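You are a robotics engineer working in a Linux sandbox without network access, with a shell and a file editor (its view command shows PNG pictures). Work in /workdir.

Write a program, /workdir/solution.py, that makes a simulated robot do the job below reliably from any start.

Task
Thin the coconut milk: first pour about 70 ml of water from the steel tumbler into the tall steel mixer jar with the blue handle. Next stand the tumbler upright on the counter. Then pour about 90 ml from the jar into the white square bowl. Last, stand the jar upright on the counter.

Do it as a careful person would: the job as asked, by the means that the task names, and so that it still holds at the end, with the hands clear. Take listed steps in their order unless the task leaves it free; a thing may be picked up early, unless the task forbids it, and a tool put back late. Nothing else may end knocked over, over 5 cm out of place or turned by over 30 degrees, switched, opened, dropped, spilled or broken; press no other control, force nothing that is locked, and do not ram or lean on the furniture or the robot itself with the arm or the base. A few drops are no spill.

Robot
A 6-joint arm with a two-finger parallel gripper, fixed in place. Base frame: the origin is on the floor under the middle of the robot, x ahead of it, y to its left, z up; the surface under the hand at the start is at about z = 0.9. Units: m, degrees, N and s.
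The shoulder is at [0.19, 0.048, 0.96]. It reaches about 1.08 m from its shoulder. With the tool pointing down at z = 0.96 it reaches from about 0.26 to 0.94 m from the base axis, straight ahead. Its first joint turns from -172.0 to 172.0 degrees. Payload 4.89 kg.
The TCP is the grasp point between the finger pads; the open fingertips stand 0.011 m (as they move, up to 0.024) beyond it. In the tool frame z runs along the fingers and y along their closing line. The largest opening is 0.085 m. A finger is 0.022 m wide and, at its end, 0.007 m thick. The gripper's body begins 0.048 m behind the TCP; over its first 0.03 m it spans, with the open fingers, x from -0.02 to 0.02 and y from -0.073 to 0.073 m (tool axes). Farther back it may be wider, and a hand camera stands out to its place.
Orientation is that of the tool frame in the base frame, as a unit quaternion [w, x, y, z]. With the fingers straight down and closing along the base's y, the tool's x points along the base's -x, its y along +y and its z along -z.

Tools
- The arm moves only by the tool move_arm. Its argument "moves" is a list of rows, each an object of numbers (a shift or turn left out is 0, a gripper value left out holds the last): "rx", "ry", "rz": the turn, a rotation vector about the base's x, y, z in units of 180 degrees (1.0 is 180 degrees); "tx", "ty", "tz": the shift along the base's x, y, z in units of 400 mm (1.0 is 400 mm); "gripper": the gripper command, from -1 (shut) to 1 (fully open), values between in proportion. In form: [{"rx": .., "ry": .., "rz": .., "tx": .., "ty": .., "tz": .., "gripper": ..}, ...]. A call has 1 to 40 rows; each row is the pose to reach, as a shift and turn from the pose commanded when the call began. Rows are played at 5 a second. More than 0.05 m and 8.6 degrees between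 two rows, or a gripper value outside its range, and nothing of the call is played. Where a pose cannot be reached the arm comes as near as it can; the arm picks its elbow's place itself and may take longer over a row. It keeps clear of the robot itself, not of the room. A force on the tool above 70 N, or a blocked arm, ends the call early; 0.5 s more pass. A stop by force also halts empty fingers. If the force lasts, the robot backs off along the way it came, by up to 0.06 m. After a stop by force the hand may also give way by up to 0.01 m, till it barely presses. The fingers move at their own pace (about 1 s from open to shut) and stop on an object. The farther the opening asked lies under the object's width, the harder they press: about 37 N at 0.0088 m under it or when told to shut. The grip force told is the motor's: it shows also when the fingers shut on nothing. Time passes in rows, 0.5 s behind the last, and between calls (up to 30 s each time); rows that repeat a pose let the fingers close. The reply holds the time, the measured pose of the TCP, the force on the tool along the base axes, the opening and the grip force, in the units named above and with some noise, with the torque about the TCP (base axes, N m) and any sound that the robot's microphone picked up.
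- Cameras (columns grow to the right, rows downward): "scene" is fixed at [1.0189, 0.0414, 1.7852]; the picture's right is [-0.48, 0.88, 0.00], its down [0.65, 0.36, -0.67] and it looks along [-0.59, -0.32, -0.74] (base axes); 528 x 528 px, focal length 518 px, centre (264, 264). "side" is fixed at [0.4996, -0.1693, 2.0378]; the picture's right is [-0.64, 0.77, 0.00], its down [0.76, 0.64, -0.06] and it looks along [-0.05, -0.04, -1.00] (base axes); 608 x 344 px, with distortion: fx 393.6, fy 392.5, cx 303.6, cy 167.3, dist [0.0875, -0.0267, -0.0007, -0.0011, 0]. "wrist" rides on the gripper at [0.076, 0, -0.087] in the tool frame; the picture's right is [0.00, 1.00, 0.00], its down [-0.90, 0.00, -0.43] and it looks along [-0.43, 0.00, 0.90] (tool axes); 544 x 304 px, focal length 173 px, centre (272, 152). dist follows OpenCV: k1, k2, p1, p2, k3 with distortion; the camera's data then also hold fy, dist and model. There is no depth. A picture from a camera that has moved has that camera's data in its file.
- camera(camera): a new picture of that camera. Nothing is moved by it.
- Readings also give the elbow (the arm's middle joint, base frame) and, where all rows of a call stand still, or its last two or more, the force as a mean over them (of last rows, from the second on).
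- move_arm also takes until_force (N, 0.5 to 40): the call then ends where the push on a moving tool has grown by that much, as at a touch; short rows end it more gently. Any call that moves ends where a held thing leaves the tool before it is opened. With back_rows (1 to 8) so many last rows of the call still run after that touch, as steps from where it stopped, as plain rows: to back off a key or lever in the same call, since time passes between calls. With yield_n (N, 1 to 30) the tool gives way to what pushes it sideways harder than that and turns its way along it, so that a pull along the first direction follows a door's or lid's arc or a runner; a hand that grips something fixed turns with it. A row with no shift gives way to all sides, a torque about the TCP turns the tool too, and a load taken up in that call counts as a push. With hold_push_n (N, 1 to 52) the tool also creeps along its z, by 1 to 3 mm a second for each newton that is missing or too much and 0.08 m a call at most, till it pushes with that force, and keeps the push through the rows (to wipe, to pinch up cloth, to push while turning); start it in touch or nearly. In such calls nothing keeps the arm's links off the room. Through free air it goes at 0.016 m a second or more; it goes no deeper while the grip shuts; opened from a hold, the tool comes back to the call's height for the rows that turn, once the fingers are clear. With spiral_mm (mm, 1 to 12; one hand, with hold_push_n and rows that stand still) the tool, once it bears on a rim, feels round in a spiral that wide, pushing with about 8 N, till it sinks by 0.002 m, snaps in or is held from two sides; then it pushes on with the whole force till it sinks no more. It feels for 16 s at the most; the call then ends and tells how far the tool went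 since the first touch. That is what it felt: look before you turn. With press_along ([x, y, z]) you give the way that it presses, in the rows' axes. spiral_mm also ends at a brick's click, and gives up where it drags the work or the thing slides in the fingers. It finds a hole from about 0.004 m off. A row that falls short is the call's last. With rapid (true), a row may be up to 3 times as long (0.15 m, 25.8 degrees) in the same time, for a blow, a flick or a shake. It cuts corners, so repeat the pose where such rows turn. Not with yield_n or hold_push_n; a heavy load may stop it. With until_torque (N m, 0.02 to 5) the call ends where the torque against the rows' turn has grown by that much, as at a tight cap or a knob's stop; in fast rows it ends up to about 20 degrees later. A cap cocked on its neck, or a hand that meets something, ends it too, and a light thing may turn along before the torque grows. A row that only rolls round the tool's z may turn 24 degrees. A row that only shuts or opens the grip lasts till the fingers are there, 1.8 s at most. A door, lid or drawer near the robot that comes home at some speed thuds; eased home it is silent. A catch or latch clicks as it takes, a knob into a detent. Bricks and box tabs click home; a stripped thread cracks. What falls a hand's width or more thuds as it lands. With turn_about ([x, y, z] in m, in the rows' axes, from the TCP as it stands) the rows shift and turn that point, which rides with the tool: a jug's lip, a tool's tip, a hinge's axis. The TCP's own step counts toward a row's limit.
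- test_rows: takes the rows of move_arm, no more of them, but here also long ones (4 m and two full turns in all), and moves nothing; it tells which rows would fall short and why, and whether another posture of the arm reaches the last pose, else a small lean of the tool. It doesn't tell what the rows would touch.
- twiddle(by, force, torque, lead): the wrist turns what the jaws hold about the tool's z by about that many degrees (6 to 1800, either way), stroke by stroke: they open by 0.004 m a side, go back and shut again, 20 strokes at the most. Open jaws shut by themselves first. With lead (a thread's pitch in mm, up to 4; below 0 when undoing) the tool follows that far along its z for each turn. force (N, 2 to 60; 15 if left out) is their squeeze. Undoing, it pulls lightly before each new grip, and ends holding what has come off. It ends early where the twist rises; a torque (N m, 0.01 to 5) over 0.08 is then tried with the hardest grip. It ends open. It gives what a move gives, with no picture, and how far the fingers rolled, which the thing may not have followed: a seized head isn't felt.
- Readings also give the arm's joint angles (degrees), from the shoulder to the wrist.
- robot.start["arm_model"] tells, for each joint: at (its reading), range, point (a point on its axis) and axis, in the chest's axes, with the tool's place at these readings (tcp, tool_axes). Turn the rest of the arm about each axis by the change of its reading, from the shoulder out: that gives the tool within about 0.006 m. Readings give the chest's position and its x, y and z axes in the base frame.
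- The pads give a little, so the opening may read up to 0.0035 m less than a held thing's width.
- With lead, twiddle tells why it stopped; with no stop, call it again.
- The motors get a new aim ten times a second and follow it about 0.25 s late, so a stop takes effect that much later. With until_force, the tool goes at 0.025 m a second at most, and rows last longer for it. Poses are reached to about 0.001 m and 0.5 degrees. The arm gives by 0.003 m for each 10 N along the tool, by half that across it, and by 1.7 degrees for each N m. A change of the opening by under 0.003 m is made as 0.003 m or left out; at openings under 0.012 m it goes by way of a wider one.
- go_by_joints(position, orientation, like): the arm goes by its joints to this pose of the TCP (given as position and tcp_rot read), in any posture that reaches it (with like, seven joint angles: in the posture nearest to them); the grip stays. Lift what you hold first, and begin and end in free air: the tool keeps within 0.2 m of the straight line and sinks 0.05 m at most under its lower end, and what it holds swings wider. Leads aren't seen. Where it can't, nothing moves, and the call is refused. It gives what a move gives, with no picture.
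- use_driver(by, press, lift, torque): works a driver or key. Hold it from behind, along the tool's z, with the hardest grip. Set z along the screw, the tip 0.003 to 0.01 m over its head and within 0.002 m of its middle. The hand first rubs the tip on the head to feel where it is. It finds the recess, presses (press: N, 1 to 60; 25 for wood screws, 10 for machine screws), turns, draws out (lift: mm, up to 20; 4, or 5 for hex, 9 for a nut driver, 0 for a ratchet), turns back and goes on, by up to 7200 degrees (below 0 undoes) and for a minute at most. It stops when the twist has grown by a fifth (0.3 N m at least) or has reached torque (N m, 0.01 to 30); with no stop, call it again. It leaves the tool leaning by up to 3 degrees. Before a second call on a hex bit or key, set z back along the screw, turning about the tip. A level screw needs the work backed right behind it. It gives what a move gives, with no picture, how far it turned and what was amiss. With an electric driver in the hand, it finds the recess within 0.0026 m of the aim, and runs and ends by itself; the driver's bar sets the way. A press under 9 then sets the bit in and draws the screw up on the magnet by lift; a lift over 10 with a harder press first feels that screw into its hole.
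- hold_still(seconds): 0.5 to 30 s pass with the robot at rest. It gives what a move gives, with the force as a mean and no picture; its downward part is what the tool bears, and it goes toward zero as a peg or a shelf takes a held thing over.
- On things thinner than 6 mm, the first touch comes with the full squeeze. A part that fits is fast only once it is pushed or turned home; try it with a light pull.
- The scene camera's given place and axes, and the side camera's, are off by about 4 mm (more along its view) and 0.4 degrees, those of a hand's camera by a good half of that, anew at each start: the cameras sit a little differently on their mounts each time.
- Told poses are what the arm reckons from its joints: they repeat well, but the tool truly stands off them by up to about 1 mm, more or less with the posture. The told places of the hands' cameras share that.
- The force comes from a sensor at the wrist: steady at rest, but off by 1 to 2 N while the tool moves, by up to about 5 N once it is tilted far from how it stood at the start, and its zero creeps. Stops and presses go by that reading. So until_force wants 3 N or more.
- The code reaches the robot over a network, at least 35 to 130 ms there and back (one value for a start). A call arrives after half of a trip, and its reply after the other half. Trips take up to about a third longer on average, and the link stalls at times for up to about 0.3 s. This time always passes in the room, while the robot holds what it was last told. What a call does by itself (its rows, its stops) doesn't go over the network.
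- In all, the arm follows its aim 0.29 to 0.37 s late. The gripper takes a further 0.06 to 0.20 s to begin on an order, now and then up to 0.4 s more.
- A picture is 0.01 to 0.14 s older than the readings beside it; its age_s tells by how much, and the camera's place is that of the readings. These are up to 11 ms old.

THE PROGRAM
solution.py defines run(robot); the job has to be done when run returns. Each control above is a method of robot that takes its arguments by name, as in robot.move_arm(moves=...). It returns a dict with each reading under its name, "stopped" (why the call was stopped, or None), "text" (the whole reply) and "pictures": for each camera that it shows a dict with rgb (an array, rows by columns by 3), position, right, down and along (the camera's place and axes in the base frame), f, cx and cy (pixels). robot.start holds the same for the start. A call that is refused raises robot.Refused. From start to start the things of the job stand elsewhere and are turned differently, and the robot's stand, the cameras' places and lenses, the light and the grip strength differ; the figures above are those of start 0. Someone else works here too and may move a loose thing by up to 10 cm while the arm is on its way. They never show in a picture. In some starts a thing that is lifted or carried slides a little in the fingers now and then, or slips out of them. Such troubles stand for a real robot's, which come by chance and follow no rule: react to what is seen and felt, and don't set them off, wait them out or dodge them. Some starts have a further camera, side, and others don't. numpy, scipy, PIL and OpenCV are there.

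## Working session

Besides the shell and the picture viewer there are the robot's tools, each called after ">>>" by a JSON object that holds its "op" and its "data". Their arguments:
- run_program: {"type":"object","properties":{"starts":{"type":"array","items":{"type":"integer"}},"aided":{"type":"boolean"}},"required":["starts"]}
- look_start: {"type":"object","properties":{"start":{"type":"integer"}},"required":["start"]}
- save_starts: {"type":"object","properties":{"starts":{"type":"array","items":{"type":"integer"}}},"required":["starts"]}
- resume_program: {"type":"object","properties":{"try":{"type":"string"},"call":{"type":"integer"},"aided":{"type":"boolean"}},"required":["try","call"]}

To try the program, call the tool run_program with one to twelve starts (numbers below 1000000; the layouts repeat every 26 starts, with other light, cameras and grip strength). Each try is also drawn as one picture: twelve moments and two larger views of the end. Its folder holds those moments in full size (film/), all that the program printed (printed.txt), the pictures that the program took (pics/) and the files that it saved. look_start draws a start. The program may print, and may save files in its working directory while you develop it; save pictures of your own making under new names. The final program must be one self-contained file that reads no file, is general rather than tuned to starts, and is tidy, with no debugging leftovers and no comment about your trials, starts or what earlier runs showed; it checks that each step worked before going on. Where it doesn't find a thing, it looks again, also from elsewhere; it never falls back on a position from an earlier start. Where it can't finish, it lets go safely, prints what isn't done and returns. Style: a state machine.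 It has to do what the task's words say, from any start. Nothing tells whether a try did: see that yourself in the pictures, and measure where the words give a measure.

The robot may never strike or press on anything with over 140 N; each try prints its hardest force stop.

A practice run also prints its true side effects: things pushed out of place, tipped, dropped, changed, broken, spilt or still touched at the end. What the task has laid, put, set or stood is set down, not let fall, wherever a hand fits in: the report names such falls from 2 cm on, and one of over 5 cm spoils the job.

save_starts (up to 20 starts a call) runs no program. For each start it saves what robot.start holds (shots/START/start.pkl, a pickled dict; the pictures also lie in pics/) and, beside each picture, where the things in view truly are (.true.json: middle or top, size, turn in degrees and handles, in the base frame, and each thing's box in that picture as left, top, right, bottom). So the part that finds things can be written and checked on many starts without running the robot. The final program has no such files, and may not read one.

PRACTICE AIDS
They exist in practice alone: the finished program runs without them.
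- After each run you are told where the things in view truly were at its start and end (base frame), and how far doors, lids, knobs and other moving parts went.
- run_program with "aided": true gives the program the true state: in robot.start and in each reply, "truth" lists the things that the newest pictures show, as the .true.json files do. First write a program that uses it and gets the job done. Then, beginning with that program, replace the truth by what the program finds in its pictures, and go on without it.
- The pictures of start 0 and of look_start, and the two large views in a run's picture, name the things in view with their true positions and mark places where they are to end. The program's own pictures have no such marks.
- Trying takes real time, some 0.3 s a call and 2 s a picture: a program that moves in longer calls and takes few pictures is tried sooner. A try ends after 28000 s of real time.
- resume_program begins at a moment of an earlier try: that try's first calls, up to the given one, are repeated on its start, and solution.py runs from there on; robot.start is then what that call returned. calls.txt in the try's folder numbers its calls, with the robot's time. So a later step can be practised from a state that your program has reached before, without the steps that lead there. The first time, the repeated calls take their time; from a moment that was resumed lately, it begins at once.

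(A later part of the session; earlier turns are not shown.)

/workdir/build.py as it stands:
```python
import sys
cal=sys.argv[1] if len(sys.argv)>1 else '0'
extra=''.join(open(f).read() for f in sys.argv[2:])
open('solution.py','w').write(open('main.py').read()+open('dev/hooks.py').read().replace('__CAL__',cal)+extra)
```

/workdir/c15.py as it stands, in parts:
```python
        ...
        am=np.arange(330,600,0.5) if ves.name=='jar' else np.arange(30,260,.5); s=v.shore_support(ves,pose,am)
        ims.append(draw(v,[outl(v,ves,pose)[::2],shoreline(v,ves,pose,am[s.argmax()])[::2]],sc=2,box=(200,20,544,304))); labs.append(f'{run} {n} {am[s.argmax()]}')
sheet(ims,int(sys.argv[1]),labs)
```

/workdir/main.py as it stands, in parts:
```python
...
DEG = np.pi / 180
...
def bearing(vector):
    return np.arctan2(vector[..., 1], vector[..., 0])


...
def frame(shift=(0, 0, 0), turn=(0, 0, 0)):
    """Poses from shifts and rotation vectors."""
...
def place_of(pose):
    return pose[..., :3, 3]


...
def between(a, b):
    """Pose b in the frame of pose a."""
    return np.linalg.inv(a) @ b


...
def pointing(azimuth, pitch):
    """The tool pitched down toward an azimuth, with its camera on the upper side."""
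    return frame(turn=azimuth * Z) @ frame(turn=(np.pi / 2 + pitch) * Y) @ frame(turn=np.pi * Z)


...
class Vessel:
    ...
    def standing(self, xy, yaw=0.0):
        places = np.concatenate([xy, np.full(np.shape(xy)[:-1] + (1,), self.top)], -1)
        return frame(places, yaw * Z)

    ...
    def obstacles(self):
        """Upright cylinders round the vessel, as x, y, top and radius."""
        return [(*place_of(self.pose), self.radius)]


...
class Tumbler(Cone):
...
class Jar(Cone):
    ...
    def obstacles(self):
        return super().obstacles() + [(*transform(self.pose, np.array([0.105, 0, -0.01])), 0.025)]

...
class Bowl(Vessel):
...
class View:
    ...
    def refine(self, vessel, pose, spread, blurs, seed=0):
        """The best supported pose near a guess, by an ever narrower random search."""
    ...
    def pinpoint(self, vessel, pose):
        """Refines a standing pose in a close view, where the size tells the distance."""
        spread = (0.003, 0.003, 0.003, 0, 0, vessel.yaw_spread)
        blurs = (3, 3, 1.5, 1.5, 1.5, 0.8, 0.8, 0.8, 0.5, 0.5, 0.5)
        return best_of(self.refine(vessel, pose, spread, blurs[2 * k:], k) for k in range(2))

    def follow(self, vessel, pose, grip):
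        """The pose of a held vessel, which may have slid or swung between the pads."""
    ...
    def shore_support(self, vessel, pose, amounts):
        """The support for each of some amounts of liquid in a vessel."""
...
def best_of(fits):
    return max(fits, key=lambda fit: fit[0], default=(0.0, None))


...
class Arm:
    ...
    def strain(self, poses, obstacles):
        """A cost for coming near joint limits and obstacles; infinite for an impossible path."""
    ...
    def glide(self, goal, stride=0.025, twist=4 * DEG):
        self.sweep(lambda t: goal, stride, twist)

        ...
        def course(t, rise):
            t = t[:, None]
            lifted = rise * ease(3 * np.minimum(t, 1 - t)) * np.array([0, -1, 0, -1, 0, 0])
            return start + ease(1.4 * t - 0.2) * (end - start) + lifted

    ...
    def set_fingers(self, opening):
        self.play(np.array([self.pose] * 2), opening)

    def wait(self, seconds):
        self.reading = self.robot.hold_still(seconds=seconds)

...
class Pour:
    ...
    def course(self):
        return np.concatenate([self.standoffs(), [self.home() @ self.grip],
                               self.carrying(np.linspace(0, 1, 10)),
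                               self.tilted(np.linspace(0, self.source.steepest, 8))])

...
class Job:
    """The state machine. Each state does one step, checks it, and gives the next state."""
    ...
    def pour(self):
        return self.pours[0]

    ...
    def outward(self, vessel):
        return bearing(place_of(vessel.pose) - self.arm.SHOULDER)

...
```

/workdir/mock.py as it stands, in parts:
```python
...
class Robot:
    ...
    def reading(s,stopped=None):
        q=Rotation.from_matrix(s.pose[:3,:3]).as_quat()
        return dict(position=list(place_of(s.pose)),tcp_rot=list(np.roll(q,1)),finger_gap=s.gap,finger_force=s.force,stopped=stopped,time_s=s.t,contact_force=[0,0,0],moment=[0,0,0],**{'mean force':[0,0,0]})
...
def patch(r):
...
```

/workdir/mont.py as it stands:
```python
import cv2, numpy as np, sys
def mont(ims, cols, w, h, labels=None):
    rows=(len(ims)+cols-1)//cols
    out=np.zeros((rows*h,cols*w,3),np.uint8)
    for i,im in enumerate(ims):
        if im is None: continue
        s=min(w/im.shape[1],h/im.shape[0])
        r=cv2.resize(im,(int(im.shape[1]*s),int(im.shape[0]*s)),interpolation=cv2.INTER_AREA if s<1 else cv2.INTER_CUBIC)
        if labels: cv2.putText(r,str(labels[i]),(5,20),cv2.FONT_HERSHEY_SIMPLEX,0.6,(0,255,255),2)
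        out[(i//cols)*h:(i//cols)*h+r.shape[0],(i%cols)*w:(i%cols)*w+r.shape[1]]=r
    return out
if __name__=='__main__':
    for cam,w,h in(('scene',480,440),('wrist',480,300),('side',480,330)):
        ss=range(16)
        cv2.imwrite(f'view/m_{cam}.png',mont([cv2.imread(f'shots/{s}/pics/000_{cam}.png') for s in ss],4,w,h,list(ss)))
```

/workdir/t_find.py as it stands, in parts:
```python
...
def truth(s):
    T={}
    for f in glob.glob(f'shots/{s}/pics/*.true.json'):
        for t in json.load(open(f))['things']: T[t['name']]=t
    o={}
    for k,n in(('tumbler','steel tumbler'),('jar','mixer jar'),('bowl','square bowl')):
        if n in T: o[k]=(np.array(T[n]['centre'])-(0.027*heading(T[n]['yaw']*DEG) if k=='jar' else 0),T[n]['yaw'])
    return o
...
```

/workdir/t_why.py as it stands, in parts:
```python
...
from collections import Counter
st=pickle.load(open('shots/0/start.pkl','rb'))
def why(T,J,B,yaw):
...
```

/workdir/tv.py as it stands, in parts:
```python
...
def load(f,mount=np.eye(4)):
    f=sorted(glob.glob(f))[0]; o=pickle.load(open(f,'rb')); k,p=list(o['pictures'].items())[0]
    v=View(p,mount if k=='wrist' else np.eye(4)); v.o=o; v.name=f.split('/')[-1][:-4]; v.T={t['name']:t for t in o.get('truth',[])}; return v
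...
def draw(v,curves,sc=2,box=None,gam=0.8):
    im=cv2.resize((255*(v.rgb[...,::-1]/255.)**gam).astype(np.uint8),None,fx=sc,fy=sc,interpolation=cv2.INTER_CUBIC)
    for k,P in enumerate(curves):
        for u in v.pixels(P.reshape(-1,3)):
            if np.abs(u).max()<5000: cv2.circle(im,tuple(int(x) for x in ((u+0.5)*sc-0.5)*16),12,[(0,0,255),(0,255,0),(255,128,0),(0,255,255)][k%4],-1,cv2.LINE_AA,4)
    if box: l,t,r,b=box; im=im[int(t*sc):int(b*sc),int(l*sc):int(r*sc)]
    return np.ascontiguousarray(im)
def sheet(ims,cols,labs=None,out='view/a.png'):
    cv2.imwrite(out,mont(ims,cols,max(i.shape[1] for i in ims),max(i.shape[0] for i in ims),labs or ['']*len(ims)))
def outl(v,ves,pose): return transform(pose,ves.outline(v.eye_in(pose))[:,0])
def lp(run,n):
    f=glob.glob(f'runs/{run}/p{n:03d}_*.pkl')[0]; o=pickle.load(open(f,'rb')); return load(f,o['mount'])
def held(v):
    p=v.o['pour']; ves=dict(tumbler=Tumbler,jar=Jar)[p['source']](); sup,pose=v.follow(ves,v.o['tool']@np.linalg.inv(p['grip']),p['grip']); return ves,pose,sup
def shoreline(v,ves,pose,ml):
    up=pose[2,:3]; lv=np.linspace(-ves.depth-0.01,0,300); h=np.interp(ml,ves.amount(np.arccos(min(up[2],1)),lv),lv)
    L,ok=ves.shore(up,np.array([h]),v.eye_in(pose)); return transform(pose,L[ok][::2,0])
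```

View /workdir/view/a.png

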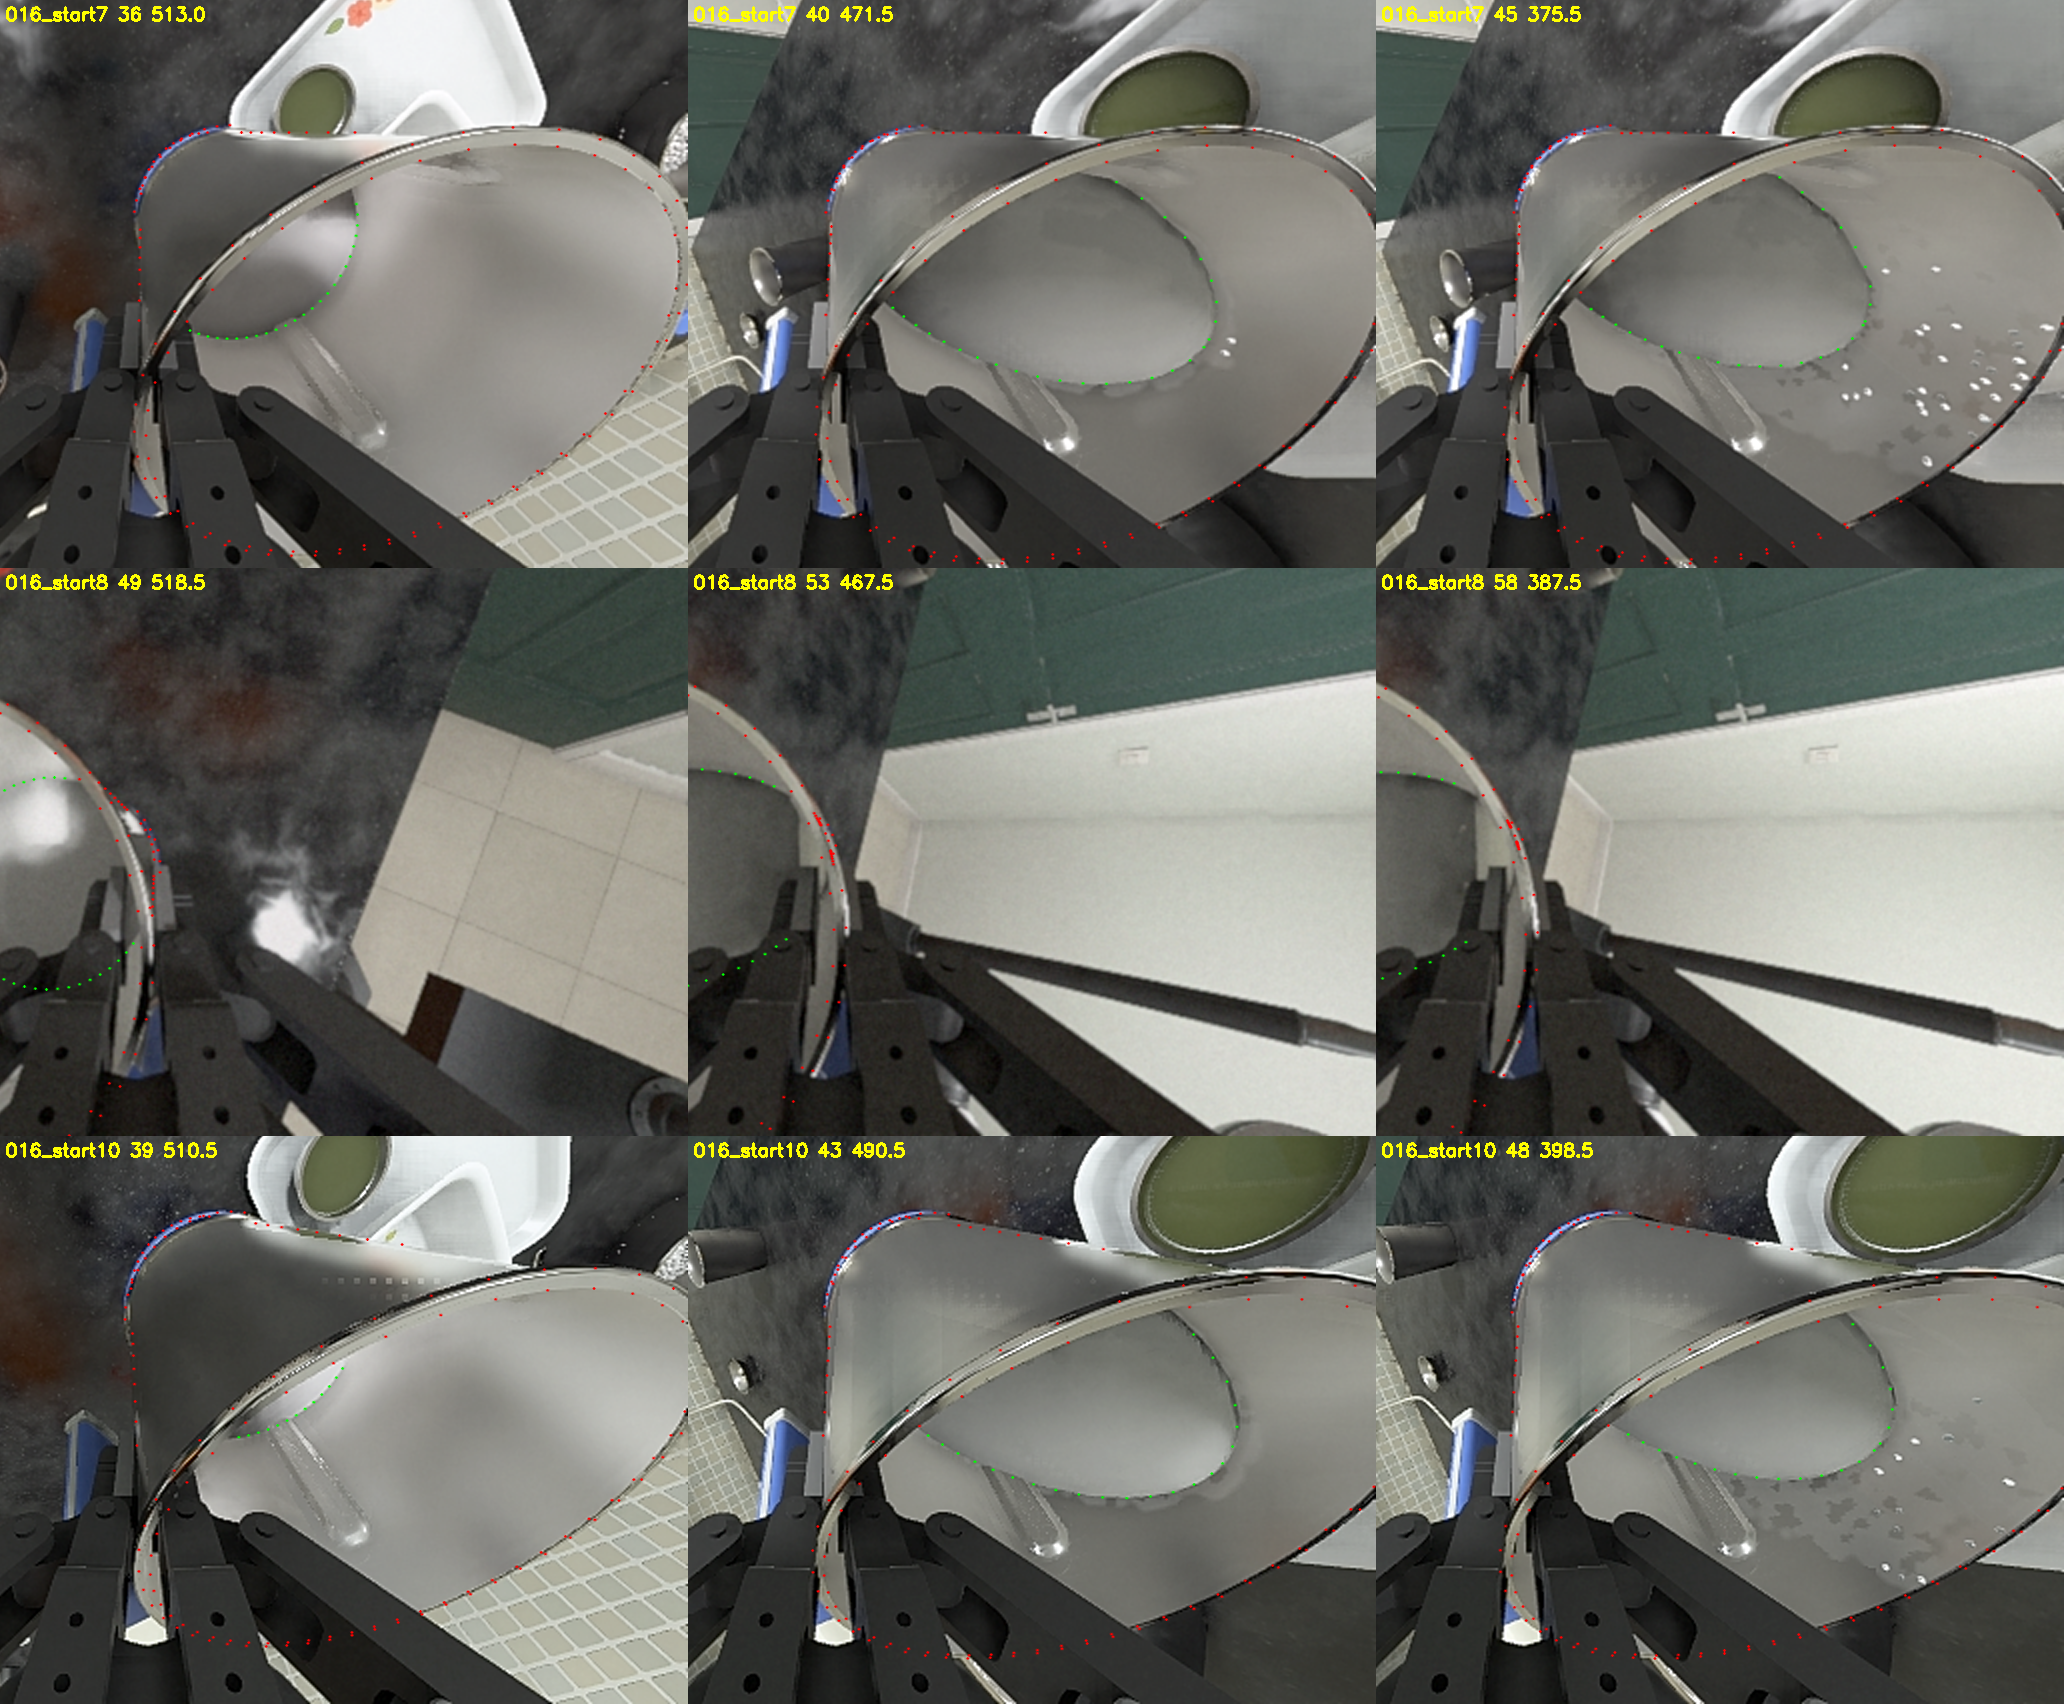

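```bash
cd /workdir && cat > dev/probe_w.py <<'E'


def run(robot):
    j = Job(robot)
    j.pours.pop(0)
    st = j.survey
    while st.__name__ != "lift":
        st = st()
    arm, src = j.arm, j.pour.source
    base = arm.pose
    def series(n):
        out = []
        for _ in range(n):
            arm.wait(0.5)
            out.append(arm.reading["mean force"][2])
        return out
    for k in range(5):
        arm.glide(frame(0.011 * Z) @ base)
        print("held", series(12))
        arm.set_fingers(-0.6 if k % 2 else 0.0)
        print("free", arm.reading.get("mean force"), series(8))
        arm.glide(base)
        arm.set_fingers(-1.0)
E
python3 build.py 0 dev/probe_w.py; sed -n '/sight bowl/,$p' runs/016_start6/log.txt | grep -v "done cpu [0-9.]* $" | cut -c1-170 | head -14
```

```text
 302.8 inspect        #35 sight bowl moved 2.8 sup 0.44 [ 0.8419 -0.0841  0.958 ] mount [-1.1722  0.9785  3.342 ] [0. 0. 0.]
 302.8 plan           done cpu 0.1 az 424 yaw 279
 308.9 reach          #36 sight jar moved 2.0 sup 0.54 [ 0.6135 -0.4323  1.115 ] mount [-1.2088  1.1276  3.3036] [0. 0. 0.]
 311.1 reach          #37 sight jar moved None sup 0.09 [ 0.6135 -0.4323  1.115 ] mount [-1.2088  1.1276  3.3036] [0. 0. 0.]
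 311.1 reach          TROUBLE the jar is no longer where it was
 314.5 check_standing #38 sight jar moved 0.2 sup 0.54 [ 0.6136 -0.4322  1.115 ] mount [-1.197   1.1911  3.2481] [0. 0. 0.]
 318.8 inspect        #39 sight bowl moved 0.5 sup 0.72 [ 0.8414 -0.0838  0.958 ] mount [-1.1863  1.2724  3.15  ] [0. 0. 0.]
 323.1 inspect        #40 sight jar moved 2.2 sup 0.62 [ 0.6128 -0.4342  1.115 ] mount [-1.2461  1.1959  3.4115] [0. 0. 0.]
 323.1 plan           done cpu 0.1 az 424 yaw 279
 326.8 reach          #41 sight jar moved 2.3 sup 0.54 [ 0.6134 -0.432   1.115 ] mount [-1.2891  1.3212  3.397 ] [0. 0. 0.]
 329.1 reach          #42 sight jar moved None sup 0.08 [ 0.6134 -0.432   1.115 ] mount [-1.2891  1.3212  3.397 ] [0. 0. 0.]
 329.1 reach          TROUBLE the jar is no longer where it was
 332.5 check_standing #43 sight jar moved 0.1 sup 0.54 [ 0.6133 -0.432   1.115 ] mount [-1.283   1.3679  3.3588] [0. 0. 0.]
 336.8 inspect        #44 sight bowl moved 0.3 sup 0.71 [ 0.8412 -0.0839  0.958 ] mount [-1.286   1.4058  3.2852] [0. 0. 0.]
```

>>> {"op": "run_program", "data": {"starts": [7], "aided": true}}

```text
start 7: the program ran to its end; ended at 161 s after 130 calls; force stops 0; side effects: jar is still touched; picture: runs/017_start7/film.png
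truly, at the start (base frame, m): steel tumbler middle [0.584, -0.513, 0.953], turned -73.0 degrees; mixer jar middle [0.45, -0.342, 1.008], turned 0.0 degrees; black granite counter top [0.8, -0.35, 0.9], turned -90.0 degrees; square bowl middle [0.741, -0.133, 0.932], turned -78.0 degrees
truly, at the end (base frame, m): steel tumbler middle [0.584, -0.513, 0.953], turned -73.0 degrees; mixer jar middle [0.447, -0.344, 1.008], turned -6.0 degrees; black granite counter top [0.8, -0.35, 0.9], turned -90.0 degrees; square bowl middle [0.741, -0.133, 0.932], turned -78.0 degrees; chilli paste bowl middle [0.635, -0.153, 0.918], turned -90.0 degrees; square plate middle [0.696, -0.094, 0.908], turned -85.0 degrees; strainer middle [0.847, -0.344, 0.976], turned -139.0 degrees
truly, parts that move: top left counter unit drawer slides from 0 (shut) to 475 (open) mm: 0 at the start, 0 to 0 on the way, 0 at the end
held [-11.95, -11.9, -11.96, -11.97, -11.98, -11.97, -11.96, -11.97, -11.94, -11.95, -11.99, -11.97]
free [-0.22, -0.27, -2.4] [-0.17, -0.18, -0.19, -0.16, -0.18, -0.18, -0.17, -0.19]
held [-11.9, -11.9, -11.93, -11.89, -11.9, -11.91, -11.93, -11.95, -11.92, -11.93, -11.88, -11.91]
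free [0.03, -0.35, -2.97] [-0.07, -0.1, -0.09, -0.07, -0.07, -0.08, -0.07, -0.09]
held [-12.12, -12.12, -12.12, -12.12, -12.15, -12.14, -12.16, -12.11, -12.14, -12.1, -12.11, -12.11]
free [-0.17, -0.23, -1.99] [-0.49, -0.49, -0.5, -0.5, -0.56, -0.54, -0.53, -0.56]
held [-12.25, -12.34, -12.37, -12.35, -12.32, -12.38, -12.34, -12.37, -12.39, -12.42, -12.42, -12.45]
free [1.32, -1.85, -4.15] [-1.47, -1.49, -1.5, -1.51, -1.51, -1.58, -1.6, -1.61]
held [-12.24, -11.99, -11.99, -11.98, -11.99, -11.99, -11.99, -11.99, -11.98, -11.99, -12.0, -12.03]
free [-0.34, -0.22, -2.44] [-0.3, -0.31, -0.27, -0.3, -0.26, -0.26, -0.27, -0.27]
```

```bash
cd /workdir && cat > c16.py <<'E'
from tv import *
ims=[];labs=[]
for a in sys.argv[2:]:
    run,ns=a.split(':')
    for n in map(int,ns.split(',')):
        v=lp(run,n); ves=dict(tumbler=Tumbler,jar=Jar)[v.o['pour']['source']](); ves.pose=v.o['vessels'][ves.name]
        sup,pose=v.pinpoint(ves,ves.pose)
        print(run,n,round(sup,2),place_of(between(ves.pose,pose))*1e3)
        ims.append(draw(v,[outl(v,ves,ves.pose)[::2],outl(v,ves,pose)[::2]],sc=1.7)); labs.append(f'{run} {n} {sup:.2f}')
sheet(ims,int(sys.argv[1]),labs)
E
python3 c16.py 2 016_start6:36,37 013_start0:29,5; grep -h "reach.*sight" runs/01[346]*/log.txt | awk '{print $5, $9}' | sort | uniq -c | sort -k3 | head -20
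```

```text
016_start6 36 0.45 [ 1.9054  0.6794 -0.8842]
016_start6 37 0.22 [-0.7584  0.2864 -3.1118]
013_start0 29 0.39 [-0.0176  1.1685 -5.0842]
013_start0 5 0.58 [ 1.4753 -0.2347 -3.9657]
      2 jar 0.07
      4 jar 0.08
      2 jar 0.09
      1 jar 0.20
      1 jar 0.31
      1 tumbler 0.32
      1 jar 0.33
      3 jar 0.36
      2 jar 0.38
      1 jar 0.39
      1 jar 0.40
      1 tumbler 0.40
      1 jar 0.44
      2 tumbler 0.47
      2 tumbler 0.49
      1 jar 0.51
      1 tumbler 0.51
      1 jar 0.53
      3 jar 0.54
      1 tumbler 0.55
```

View /workdir/view/a.png

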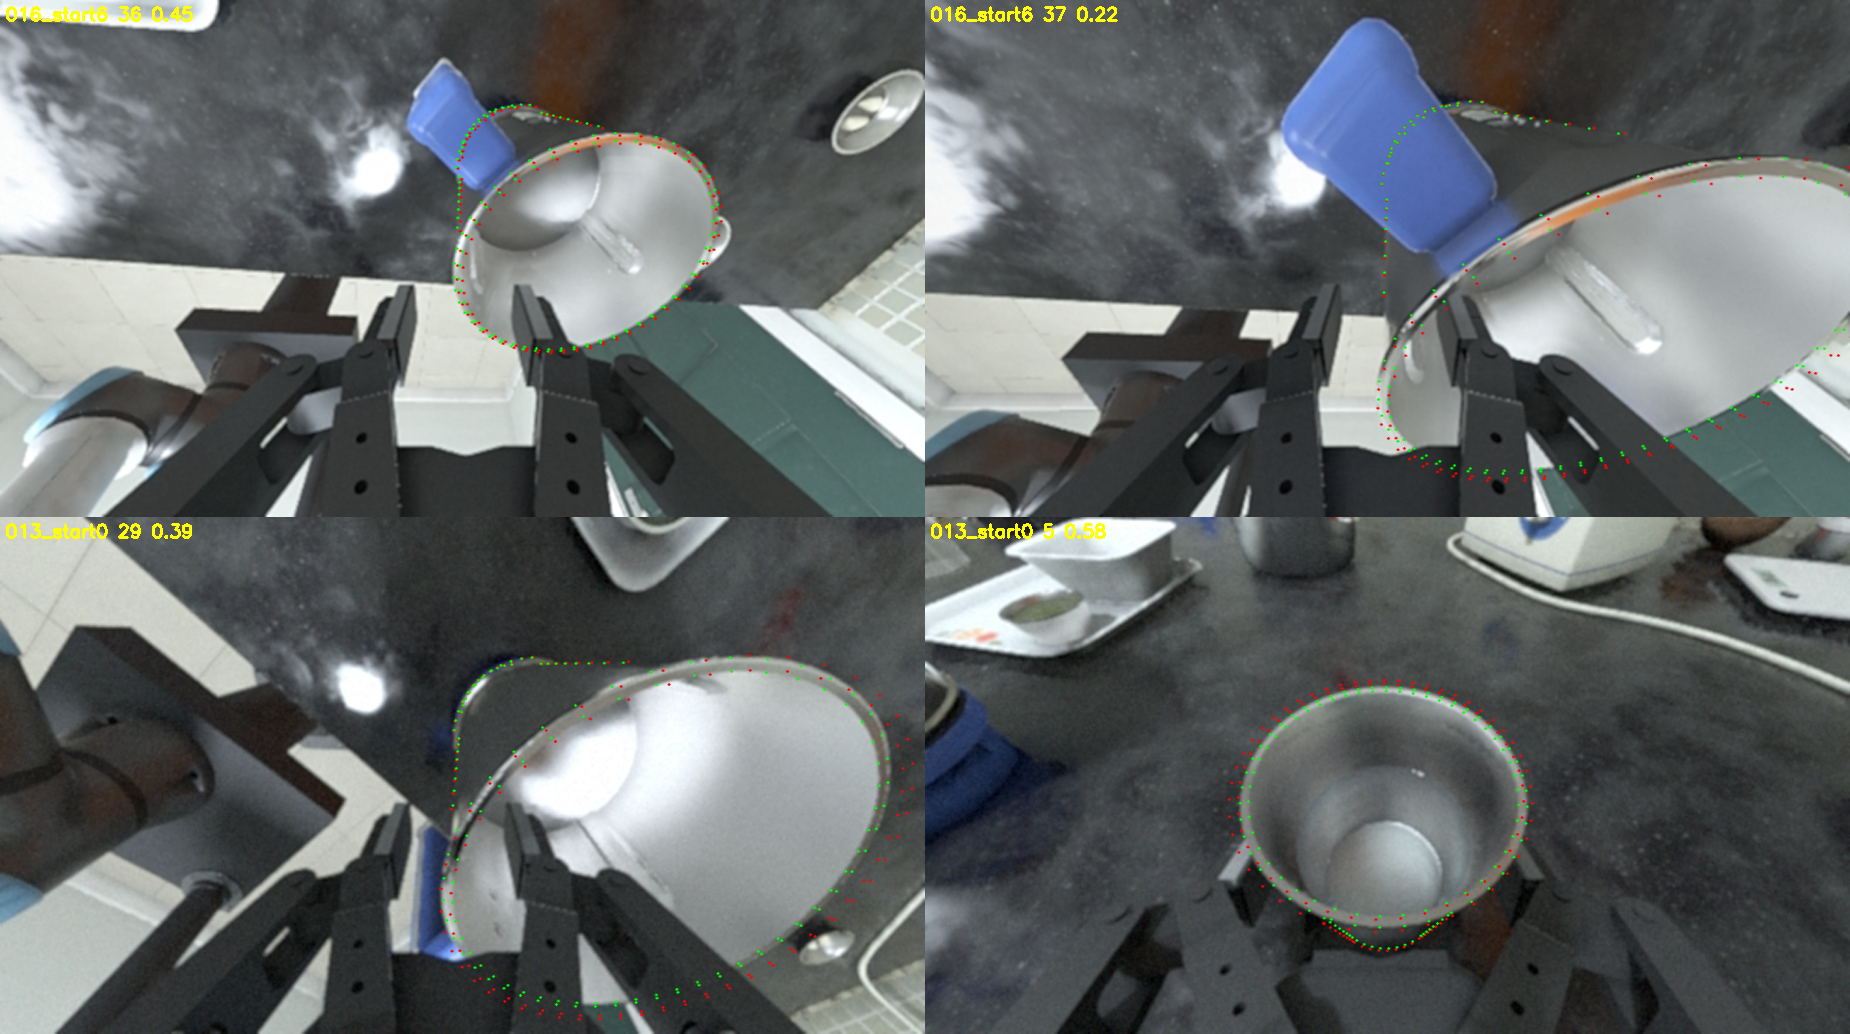

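```bash
cd /workdir && sed -i 's/sc=2,box=(200,20,544,304))/sc=2,box=(200,20,544,304) if v.pixels(place_of(pose))[0]>272 else (0,20,344,304))/' c15.py && python3 c15.py 3 016_start8:36,37,43,44,53,58; python3 - <<'E'
import sys; sys.path.insert(0,'/workdir')
from tv import *
for r in ['013_start9','013_start0','014_start1','014_start2','014_start3','014_start4','016_start6','016_start7','016_start8','016_start10']:
    f=sorted(glob.glob(f'runs/{r}/p*reach*.pkl'))[-1]; o=pickle.load(open(f,'rb')); g=o['pour']['planned_grip']
    print(r,'tool z in jar',g[:3,2].round(2),'x',g[:3,0].round(2),'handle',round(((bearing(o['vessels']['jar'][:3,0])-o['pour']['yaw'])/DEG)%360))
E
```

```text
013_start9 tool z in jar [ 0.08  0.   -1.  ] x [0. 1. 0.] handle 41
013_start0 tool z in jar [ 0.08  0.   -1.  ] x [0. 1. 0.] handle 225
014_start1 tool z in jar [ 0.08  0.   -1.  ] x [0. 1. 0.] handle 225
014_start2 tool z in jar [ 0.08  0.   -1.  ] x [0. 1. 0.] handle 52
014_start3 tool z in jar [ 0.08  0.   -1.  ] x [0. 1. 0.] handle 30
014_start4 tool z in jar [ 0.08 -0.17 -0.98] x [ 0.01  0.98 -0.17] handle 225
016_start6 tool z in jar [ 0.08 -0.17 -0.98] x [ 0.01  0.98 -0.17] handle 81
016_start7 tool z in jar [ 0.08  0.   -1.  ] x [0. 1. 0.] handle 224
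016_start8 tool z in jar [ 0.07 -0.5  -0.86] x [-0.04 -0.87  0.5 ] handle 135
016_start10 tool z in jar [ 0.08 -0.17 -0.98] x [ 0.01  0.98 -0.17] handle 225
```

View /workdir/view/a.png

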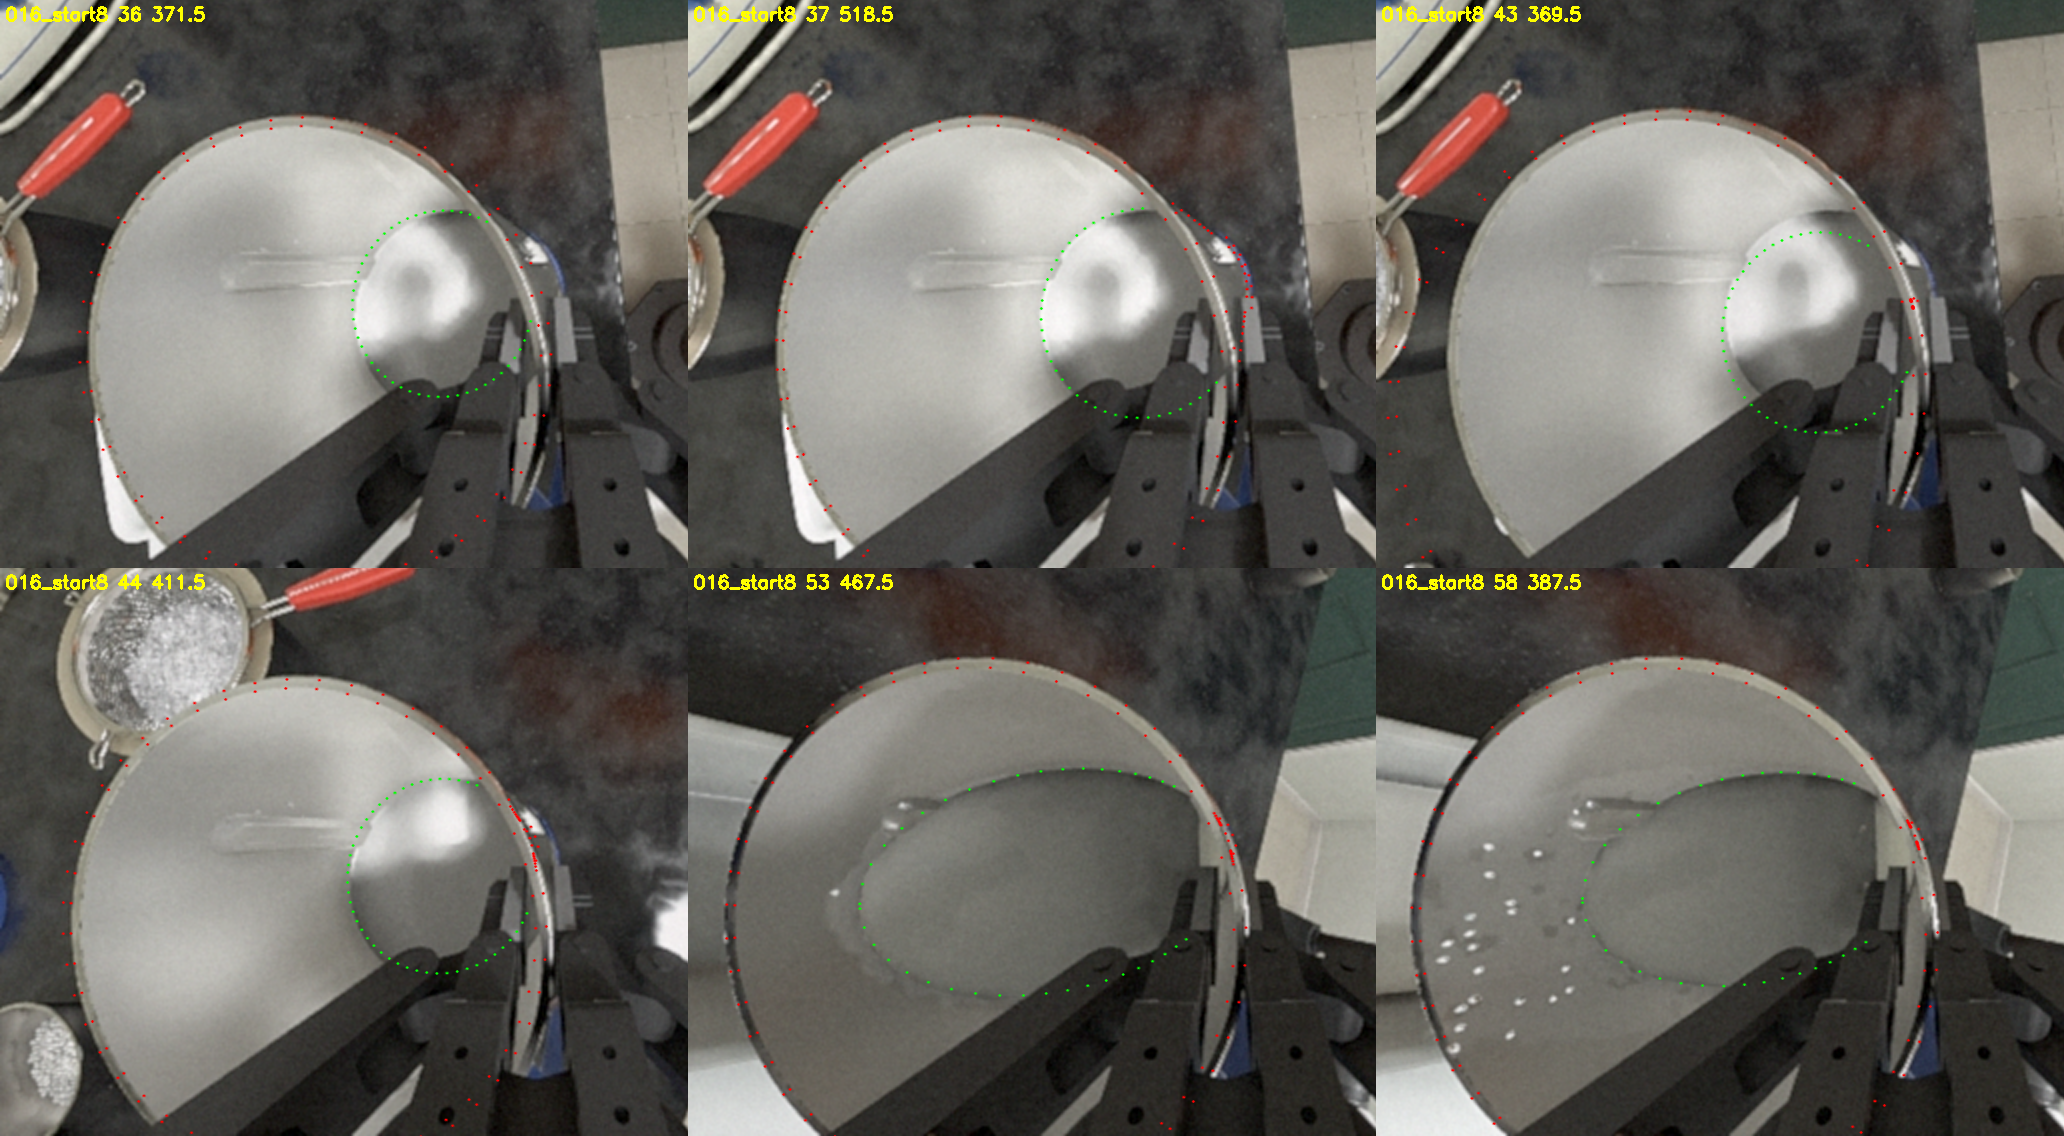

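```bash
cd /workdir && python3 - <<'E'
import sys; sys.path.insert(0,'/workdir')
from tv import *
for r in ['013_start9','013_start0','014_start1','014_start2','014_start3','014_start4','016_start8']:
    fs=sorted(glob.glob(f'runs/{r}/p*wrist.pkl')); k=max(i for i,f in enumerate(fs) if 'lift' in f)
    a,b=[pickle.load(open(f,'rb')) for f in fs[k-1:k+1]]
    R=frame(turn=b['pour']['yaw']*Z)[:3,:3]
    dF=np.array(b['reading']['contact_force'])-a['reading']['contact_force']; dM=(np.array(b['reading']['moment'])-a['reading']['moment'])@R
    print(r,dF,dM,'com x,y from TCP',(-dM[1]/dF[2]).round(4),(dM[0]/dF[2]).round(4))
E
```

```text
013_start9 [  0.    0.  -13.3] [-0.1005  0.6945 -0.01  ] com x,y from TCP 0.0522 0.0076
013_start0 [  0.2  -0.4 -13. ] [0.1321 0.7062 0.    ] com x,y from TCP 0.0543 -0.0102
014_start1 [ -0.2  -0.1 -13.2] [ 0.1021  0.6819 -0.02  ] com x,y from TCP 0.0517 -0.0077
014_start2 [  0.7  -0.5 -13.3] [ 0.0482  0.8252 -0.05  ] com x,y from TCP 0.062 -0.0036
014_start3 [ -0.2  -0.1 -13. ] [-0.0883  0.689  -0.01  ] com x,y from TCP 0.053 0.0068
014_start4 [  0.5  -0.3 -12.6] [ 0.1388  0.8403 -0.04  ] com x,y from TCP 0.0667 -0.011
016_start8 [ -0.3  -0.2 -13.9] [-0.0368  0.599   0.01  ] com x,y from TCP 0.0431 0.0026
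```

```bash
cd /workdir && cat > t_grips.py <<'E'
from mock import *
from t_find import truth
from collections import Counter
st=pickle.load(open('shots/0/start.pkl','rb'))
rng=np.random.default_rng(0); rows=[]
opts=list(itertools.product((-90,90),(-10,0,10,20,30),(-45,45,-75,75)))
for i in range(96):
    T=truth(i%16); yaw=T['jar'][1] if i<16 else rng.uniform(-180,180)
    d=np.zeros(2) if i<16 else rng.uniform(-.05,.05,2)
    world={v.name:v.standing(T[v.name][0][:2]+(d if v.name=='jar' else 0),(yaw if v.name=='jar' else T[v.name][1])*DEG) for v in (Tumbler(),Jar(),Bowl())}
    r=Robot(st,world); patch(r); job=M.Job(r); job.pours.pop(0)
    for v in job.vessels: v.pose=world[v.name]
    pour=job.pour; arm=job.arm; obstacles=job.obstacles(but=pour.source)
    on_wall = frame((-0.066, 0, -0.024)) @ pointing(0, 85.5 * DEG); row=[]
    for side,lean,beside in opts:
        grip = on_wall @ frame(turn=side * DEG * Z) @ frame(turn=lean * DEG * Y); yw=(yaw+180+beside)*DEG; best=np.inf
        for aside in pour.source.asides:
            swing=(job.outward(pour.target)+aside-yw)%(2*np.pi)
            for turn in (swing,swing-2*np.pi):
                pour.grip,pour.yaw,pour.azimuth=grip,yw,yw+turn
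                best=min(best,arm.strain(pour.course(),obstacles))
        row.append(best)
    rows.append(row)
rows=np.array(rows); O=np.array(opts); pickle.dump((rows,O),open('/tmp/g.pkl','wb'))
inview=np.array([(on_wall@frame(turn=s*DEG*Z))[1,0]*b>0 for s,l,b in opts])
for name,m in dict(l0_45_hid=(O[:,1]==0)&(abs(O[:,2])==45)&~inview,l0_45=(O[:,1]==0)&(abs(O[:,2])==45),l0_hid=(O[:,1]==0)&~inview,l0=O[:,1]==0,l0_10=(O[:,1]==0)|(O[:,1]==10),l10=abs(O[:,1])<=10,old=abs(O[:,2])==45,all=O[:,1]<99).items():
    b=rows[:,m].min(1); print(name,[(b<t).mean().round(2) for t in (1,2,4,99)],b[:16].round(1))
E
time python3 t_grips.py
```

```text
l0_45_hid [np.float64(0.69), np.float64(0.81), np.float64(0.83), np.float64(0.91)] [0.2 0.6 0.2 3.7 0.6 0.1 inf 0.2 1.9 inf 4.7 0.1 inf 1.5 4.8 0.7]
l0_45 [np.float64(0.85), np.float64(0.93), np.float64(0.93), np.float64(0.99)] [0.2 0.6 0.2 0.6 0.6 0.1 1.6 0.2 0.6 0.2 4.7 0.1 0.2 1.5 0.1 0.6]
l0_hid [np.float64(0.78), np.float64(0.88), np.float64(0.91), np.float64(0.96)] [0.2 0.6 0.2 2.1 0.6 0.1 inf 0.2 1.9 0.5 4.7 0.1 0.8 0.9 0.1 0.7]
l0 [np.float64(0.88), np.float64(0.93), np.float64(0.94), np.float64(1.0)] [0.2 0.6 0.2 0.6 0.6 0.1 1.6 0.2 0.6 0.2 4.7 0.1 0.2 0.8 0.1 0.6]
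l0_10 [np.float64(0.88), np.float64(0.93), np.float64(0.94), np.float64(1.0)] [0.2 0.6 0.2 0.6 0.6 0.1 1.6 0.2 0.6 0.2 4.7 0.1 0.2 0.8 0.1 0.6]
l10 [np.float64(0.88), np.float64(1.0), np.float64(1.0), np.float64(1.0)] [0.1 0.6 0.1 0.6 0.6 0.  1.3 0.1 0.6 0.1 1.3 0.  0.1 0.7 0.  0.6]
old [np.float64(0.86), np.float64(0.99), np.float64(1.0), np.float64(1.0)] [0.  0.5 0.  0.5 0.3 0.  1.3 0.  0.3 0.  1.3 0.  0.  1.4 0.  0.3]
all [np.float64(0.88), np.float64(1.0), np.float64(1.0), np.float64(1.0)] [0.  0.5 0.  0.5 0.3 0.  1.3 0.  0.3 0.  1.3 0.  0.  0.7 0.  0.3]
real	0m46.696s
user	0m46.805s
sys	0m0.076s
```

```bash
cd /workdir && cat > t_follow2.py <<'E'
from tv import *
rng=np.random.default_rng(1)
tot=bad=0
for f in sorted(glob.glob('runs/01[346]_*/p*_wrist.pkl')):
    if not any(k in f for k in ('lift','aim')): continue
    v=lp(f.split('/')[1],int(f.split('/')[-1][1:4]))
    if v.o['pour']['source']!=sys.argv[1]: continue
    ves,pose,sup=held(v); g=v.o['pour']['grip']
    best=(sup,pose)
    for k in range(6):
        best=best_of([best,v.refine(ves,best[1],np.array([.002,.002,.002,.03,.03,0])*(1+k%2),(3,3,1.5,1.5,1.5,1.5,.8,.8,.8,.8,.5,.5,.5,.5),k+5)])
    errs=[]
    for k in range(4):
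        slip=frame([rng.uniform(-.012,.012),0,-rng.uniform(0,.02)],[rng.uniform(-4,4)*DEG,rng.uniform(-12,12)*DEG,0])
        g1=between(best[1],v.o['tool']); p0=best[1]@g1@slip@np.linalg.inv(g1)
        t0=time.process_time(); s,p=v.follow(ves,p0,between(p0,v.o['tool'])); dt=time.process_time()-t0
        errs.append(round(float(np.arccos(min(1,p[:3,2]@best[1][:3,2]))/DEG),1))
    tot+=4; bad+=sum(e>1.5 for e in errs)
    print(f[5:-10],'sup %.2f best %.2f dang %.2f'%(sup,best[0],np.arccos(min(1,pose[:3,2]@best[1][:3,2]))/DEG),errs)
print(bad,tot,dt)
E
time python3 t_follow2.py jar
```

```text
013_start0/p030_lift sup 0.42 best 0.42 dang 0.00 [0.0, 0.0, 0.0, 0.0]
013_start0/p037_aim sup 0.51 best 0.51 dang 0.02 [0.0, 0.0, 0.1, 0.1]
013_start9/p023_lift sup 0.38 best 0.38 dang 0.00 [0.1, 0.1, 0.0, 0.1]
013_start9/p030_aim sup 0.43 best 0.43 dang 0.00 [0.1, 0.0, 0.0, 0.0]
014_start1/p023_lift sup 0.47 best 0.47 dang 0.00 [0.0, 0.0, 0.1, 0.0]
014_start1/p030_aim sup 0.53 best 0.53 dang 0.00 [0.0, 0.0, 0.0, 0.0]
014_start2/p023_lift sup 0.46 best 0.46 dang 0.02 [0.0, 0.0, 0.0, 0.0]
014_start2/p030_aim sup 0.53 best 0.53 dang 0.01 [0.0, 0.0, 0.0, 0.1]
014_start3/p039_lift sup 0.40 best 0.40 dang 0.00 [0.0, 0.0, 0.1, 0.1]
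014_start3/p046_aim sup 0.52 best 0.52 dang 0.00 [0.0, 0.0, 0.1, 0.1]
014_start4/p023_lift sup 0.42 best 0.42 dang 0.03 [0.3, 0.4, 0.2, 0.0]
014_start4/p030_aim sup 0.53 best 0.54 dang 0.30 [0.0, 0.5, 0.3, 0.4]
016_start10/p030_lift sup 0.43 best 0.43 dang 0.00 [0.4, 0.1, 0.2, 0.2]
016_start10/p040_aim sup 0.43 best 0.43 dang 0.01 [0.3, 0.3, 0.4, 0.1]
016_start7/p030_lift sup 0.44 best 0.44 dang 0.00 [0.2, 0.1, 0.1, 0.0]
016_start7/p037_aim sup 0.56 best 0.56 dang 0.00 [0.0, 0.0, 0.0, 0.0]
016_start8/p036_lift sup 0.34 best 0.51 dang 7.43 [0.1, 0.1, 0.1, 0.1]
016_start8/p043_lift sup 0.35 best 0.52 dang 7.65 [0.1, 0.3, 0.2, 4.5]
016_start8/p050_aim sup 0.49 best 0.49 dang 0.00 [0.5, 0.5, 1.2, 0.6]
1 76 0.3068877509999979
real	0m45.524s
user	0m45.804s
sys	0m0.396s
```

```bash
cd /workdir && cat > c17.py <<'E'
from tv import *
ims=[];labs=[]
for r in sorted(glob.glob('runs/01[346]_*')):
    out=[]
    for f in sorted(glob.glob(r+'/p*_wrist.pkl')):
        st=f.split('/')[-1][5:-10]
        if st not in ('carry','set_down','measure','sound'): continue
        if out and out[-1][0]==st and int(f.split('/')[-1][1:4])-n<3: continue
        n=int(f.split('/')[-1][1:4])
        if pickle.load(open(f,'rb'))['pour']['source']!='tumbler': continue
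        v=lp(r[5:],n); ves,pose,sup=held(v); am=np.arange(50,260,.5); s=v.shore_support(ves,pose,am)
        out.append((st,round(np.arccos(min(1,pose[2,2]))/DEG),float(am[s.argmax()]),round(float(s.max()),2)))
        if st in('carry','set_down'):
            ims.append(draw(v,[shoreline(v,ves,pose,am[s.argmax()])[::4]],sc=2,box=(180,90,370,250))); labs.append(f'{r[5:]} {n} {am[s.argmax()]}')
    print(r[5:],[o[1:] for o in out])
sheet(ims[:20],5,labs[:20])
E
python3 c17.py
```

```text
013_start0 [(0, 50.0, 0.38), (22, 204.0, 0.78), (22, 140.0, 0.72), (22, 133.5, 0.78), (1, 129.5, 0.29)]
013_start9 [(0, 158.5, 0.5), (22, 161.5, 0.87), (22, 95.0, 0.78), (1, 90.0, 0.47)]
014_start1 [(0, 172.5, 0.52), (22, 175.0, 0.9), (22, 99.0, 0.79), (0, 97.0, 0.44)]
014_start2 [(0, 205.5, 0.55), (22, 207.5, 0.85), (22, 136.5, 0.83), (0, 134.0, 0.5)]
014_start3 [(7, 184.5, 0.87), (12, 183.5, 0.94), (0, 183.5, 0.57), (22, 185.5, 0.91), (19, 110.5, 0.69), (1, 105.5, 0.54)]
014_start4 [(1, 157.0, 0.65), (22, 159.0, 0.86), (22, 81.0, 0.63), (0, 77.5, 0.58)]
016_start10 [(0, 154.0, 0.57), (22, 156.5, 0.9), (42, 150.5, 0.84), (42, 73.5, 0.89), (22, 73.0, 0.78), (0, 67.0, 0.52)]
016_start6 [(12, 178.5, 0.85), (0, 177.5, 0.46), (22, 180.0, 0.83), (38, 176.5, 0.57), (38, 105.0, 0.81), (22, 103.5, 0.84), (0, 100.5, 0.4)]
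016_start7 [(1, 168.5, 0.57), (22, 171.0, 0.85), (39, 172.0, 0.87), (40, 101.5, 0.81), (23, 102.0, 0.59), (1, 97.0, 0.54)]
016_start8 [(0, 154.5, 0.4), (22, 158.0, 0.85), (42, 151.0, 0.62), (42, 75.5, 0.86), (22, 75.5, 0.71), (0, 68.5, 0.32)]
```

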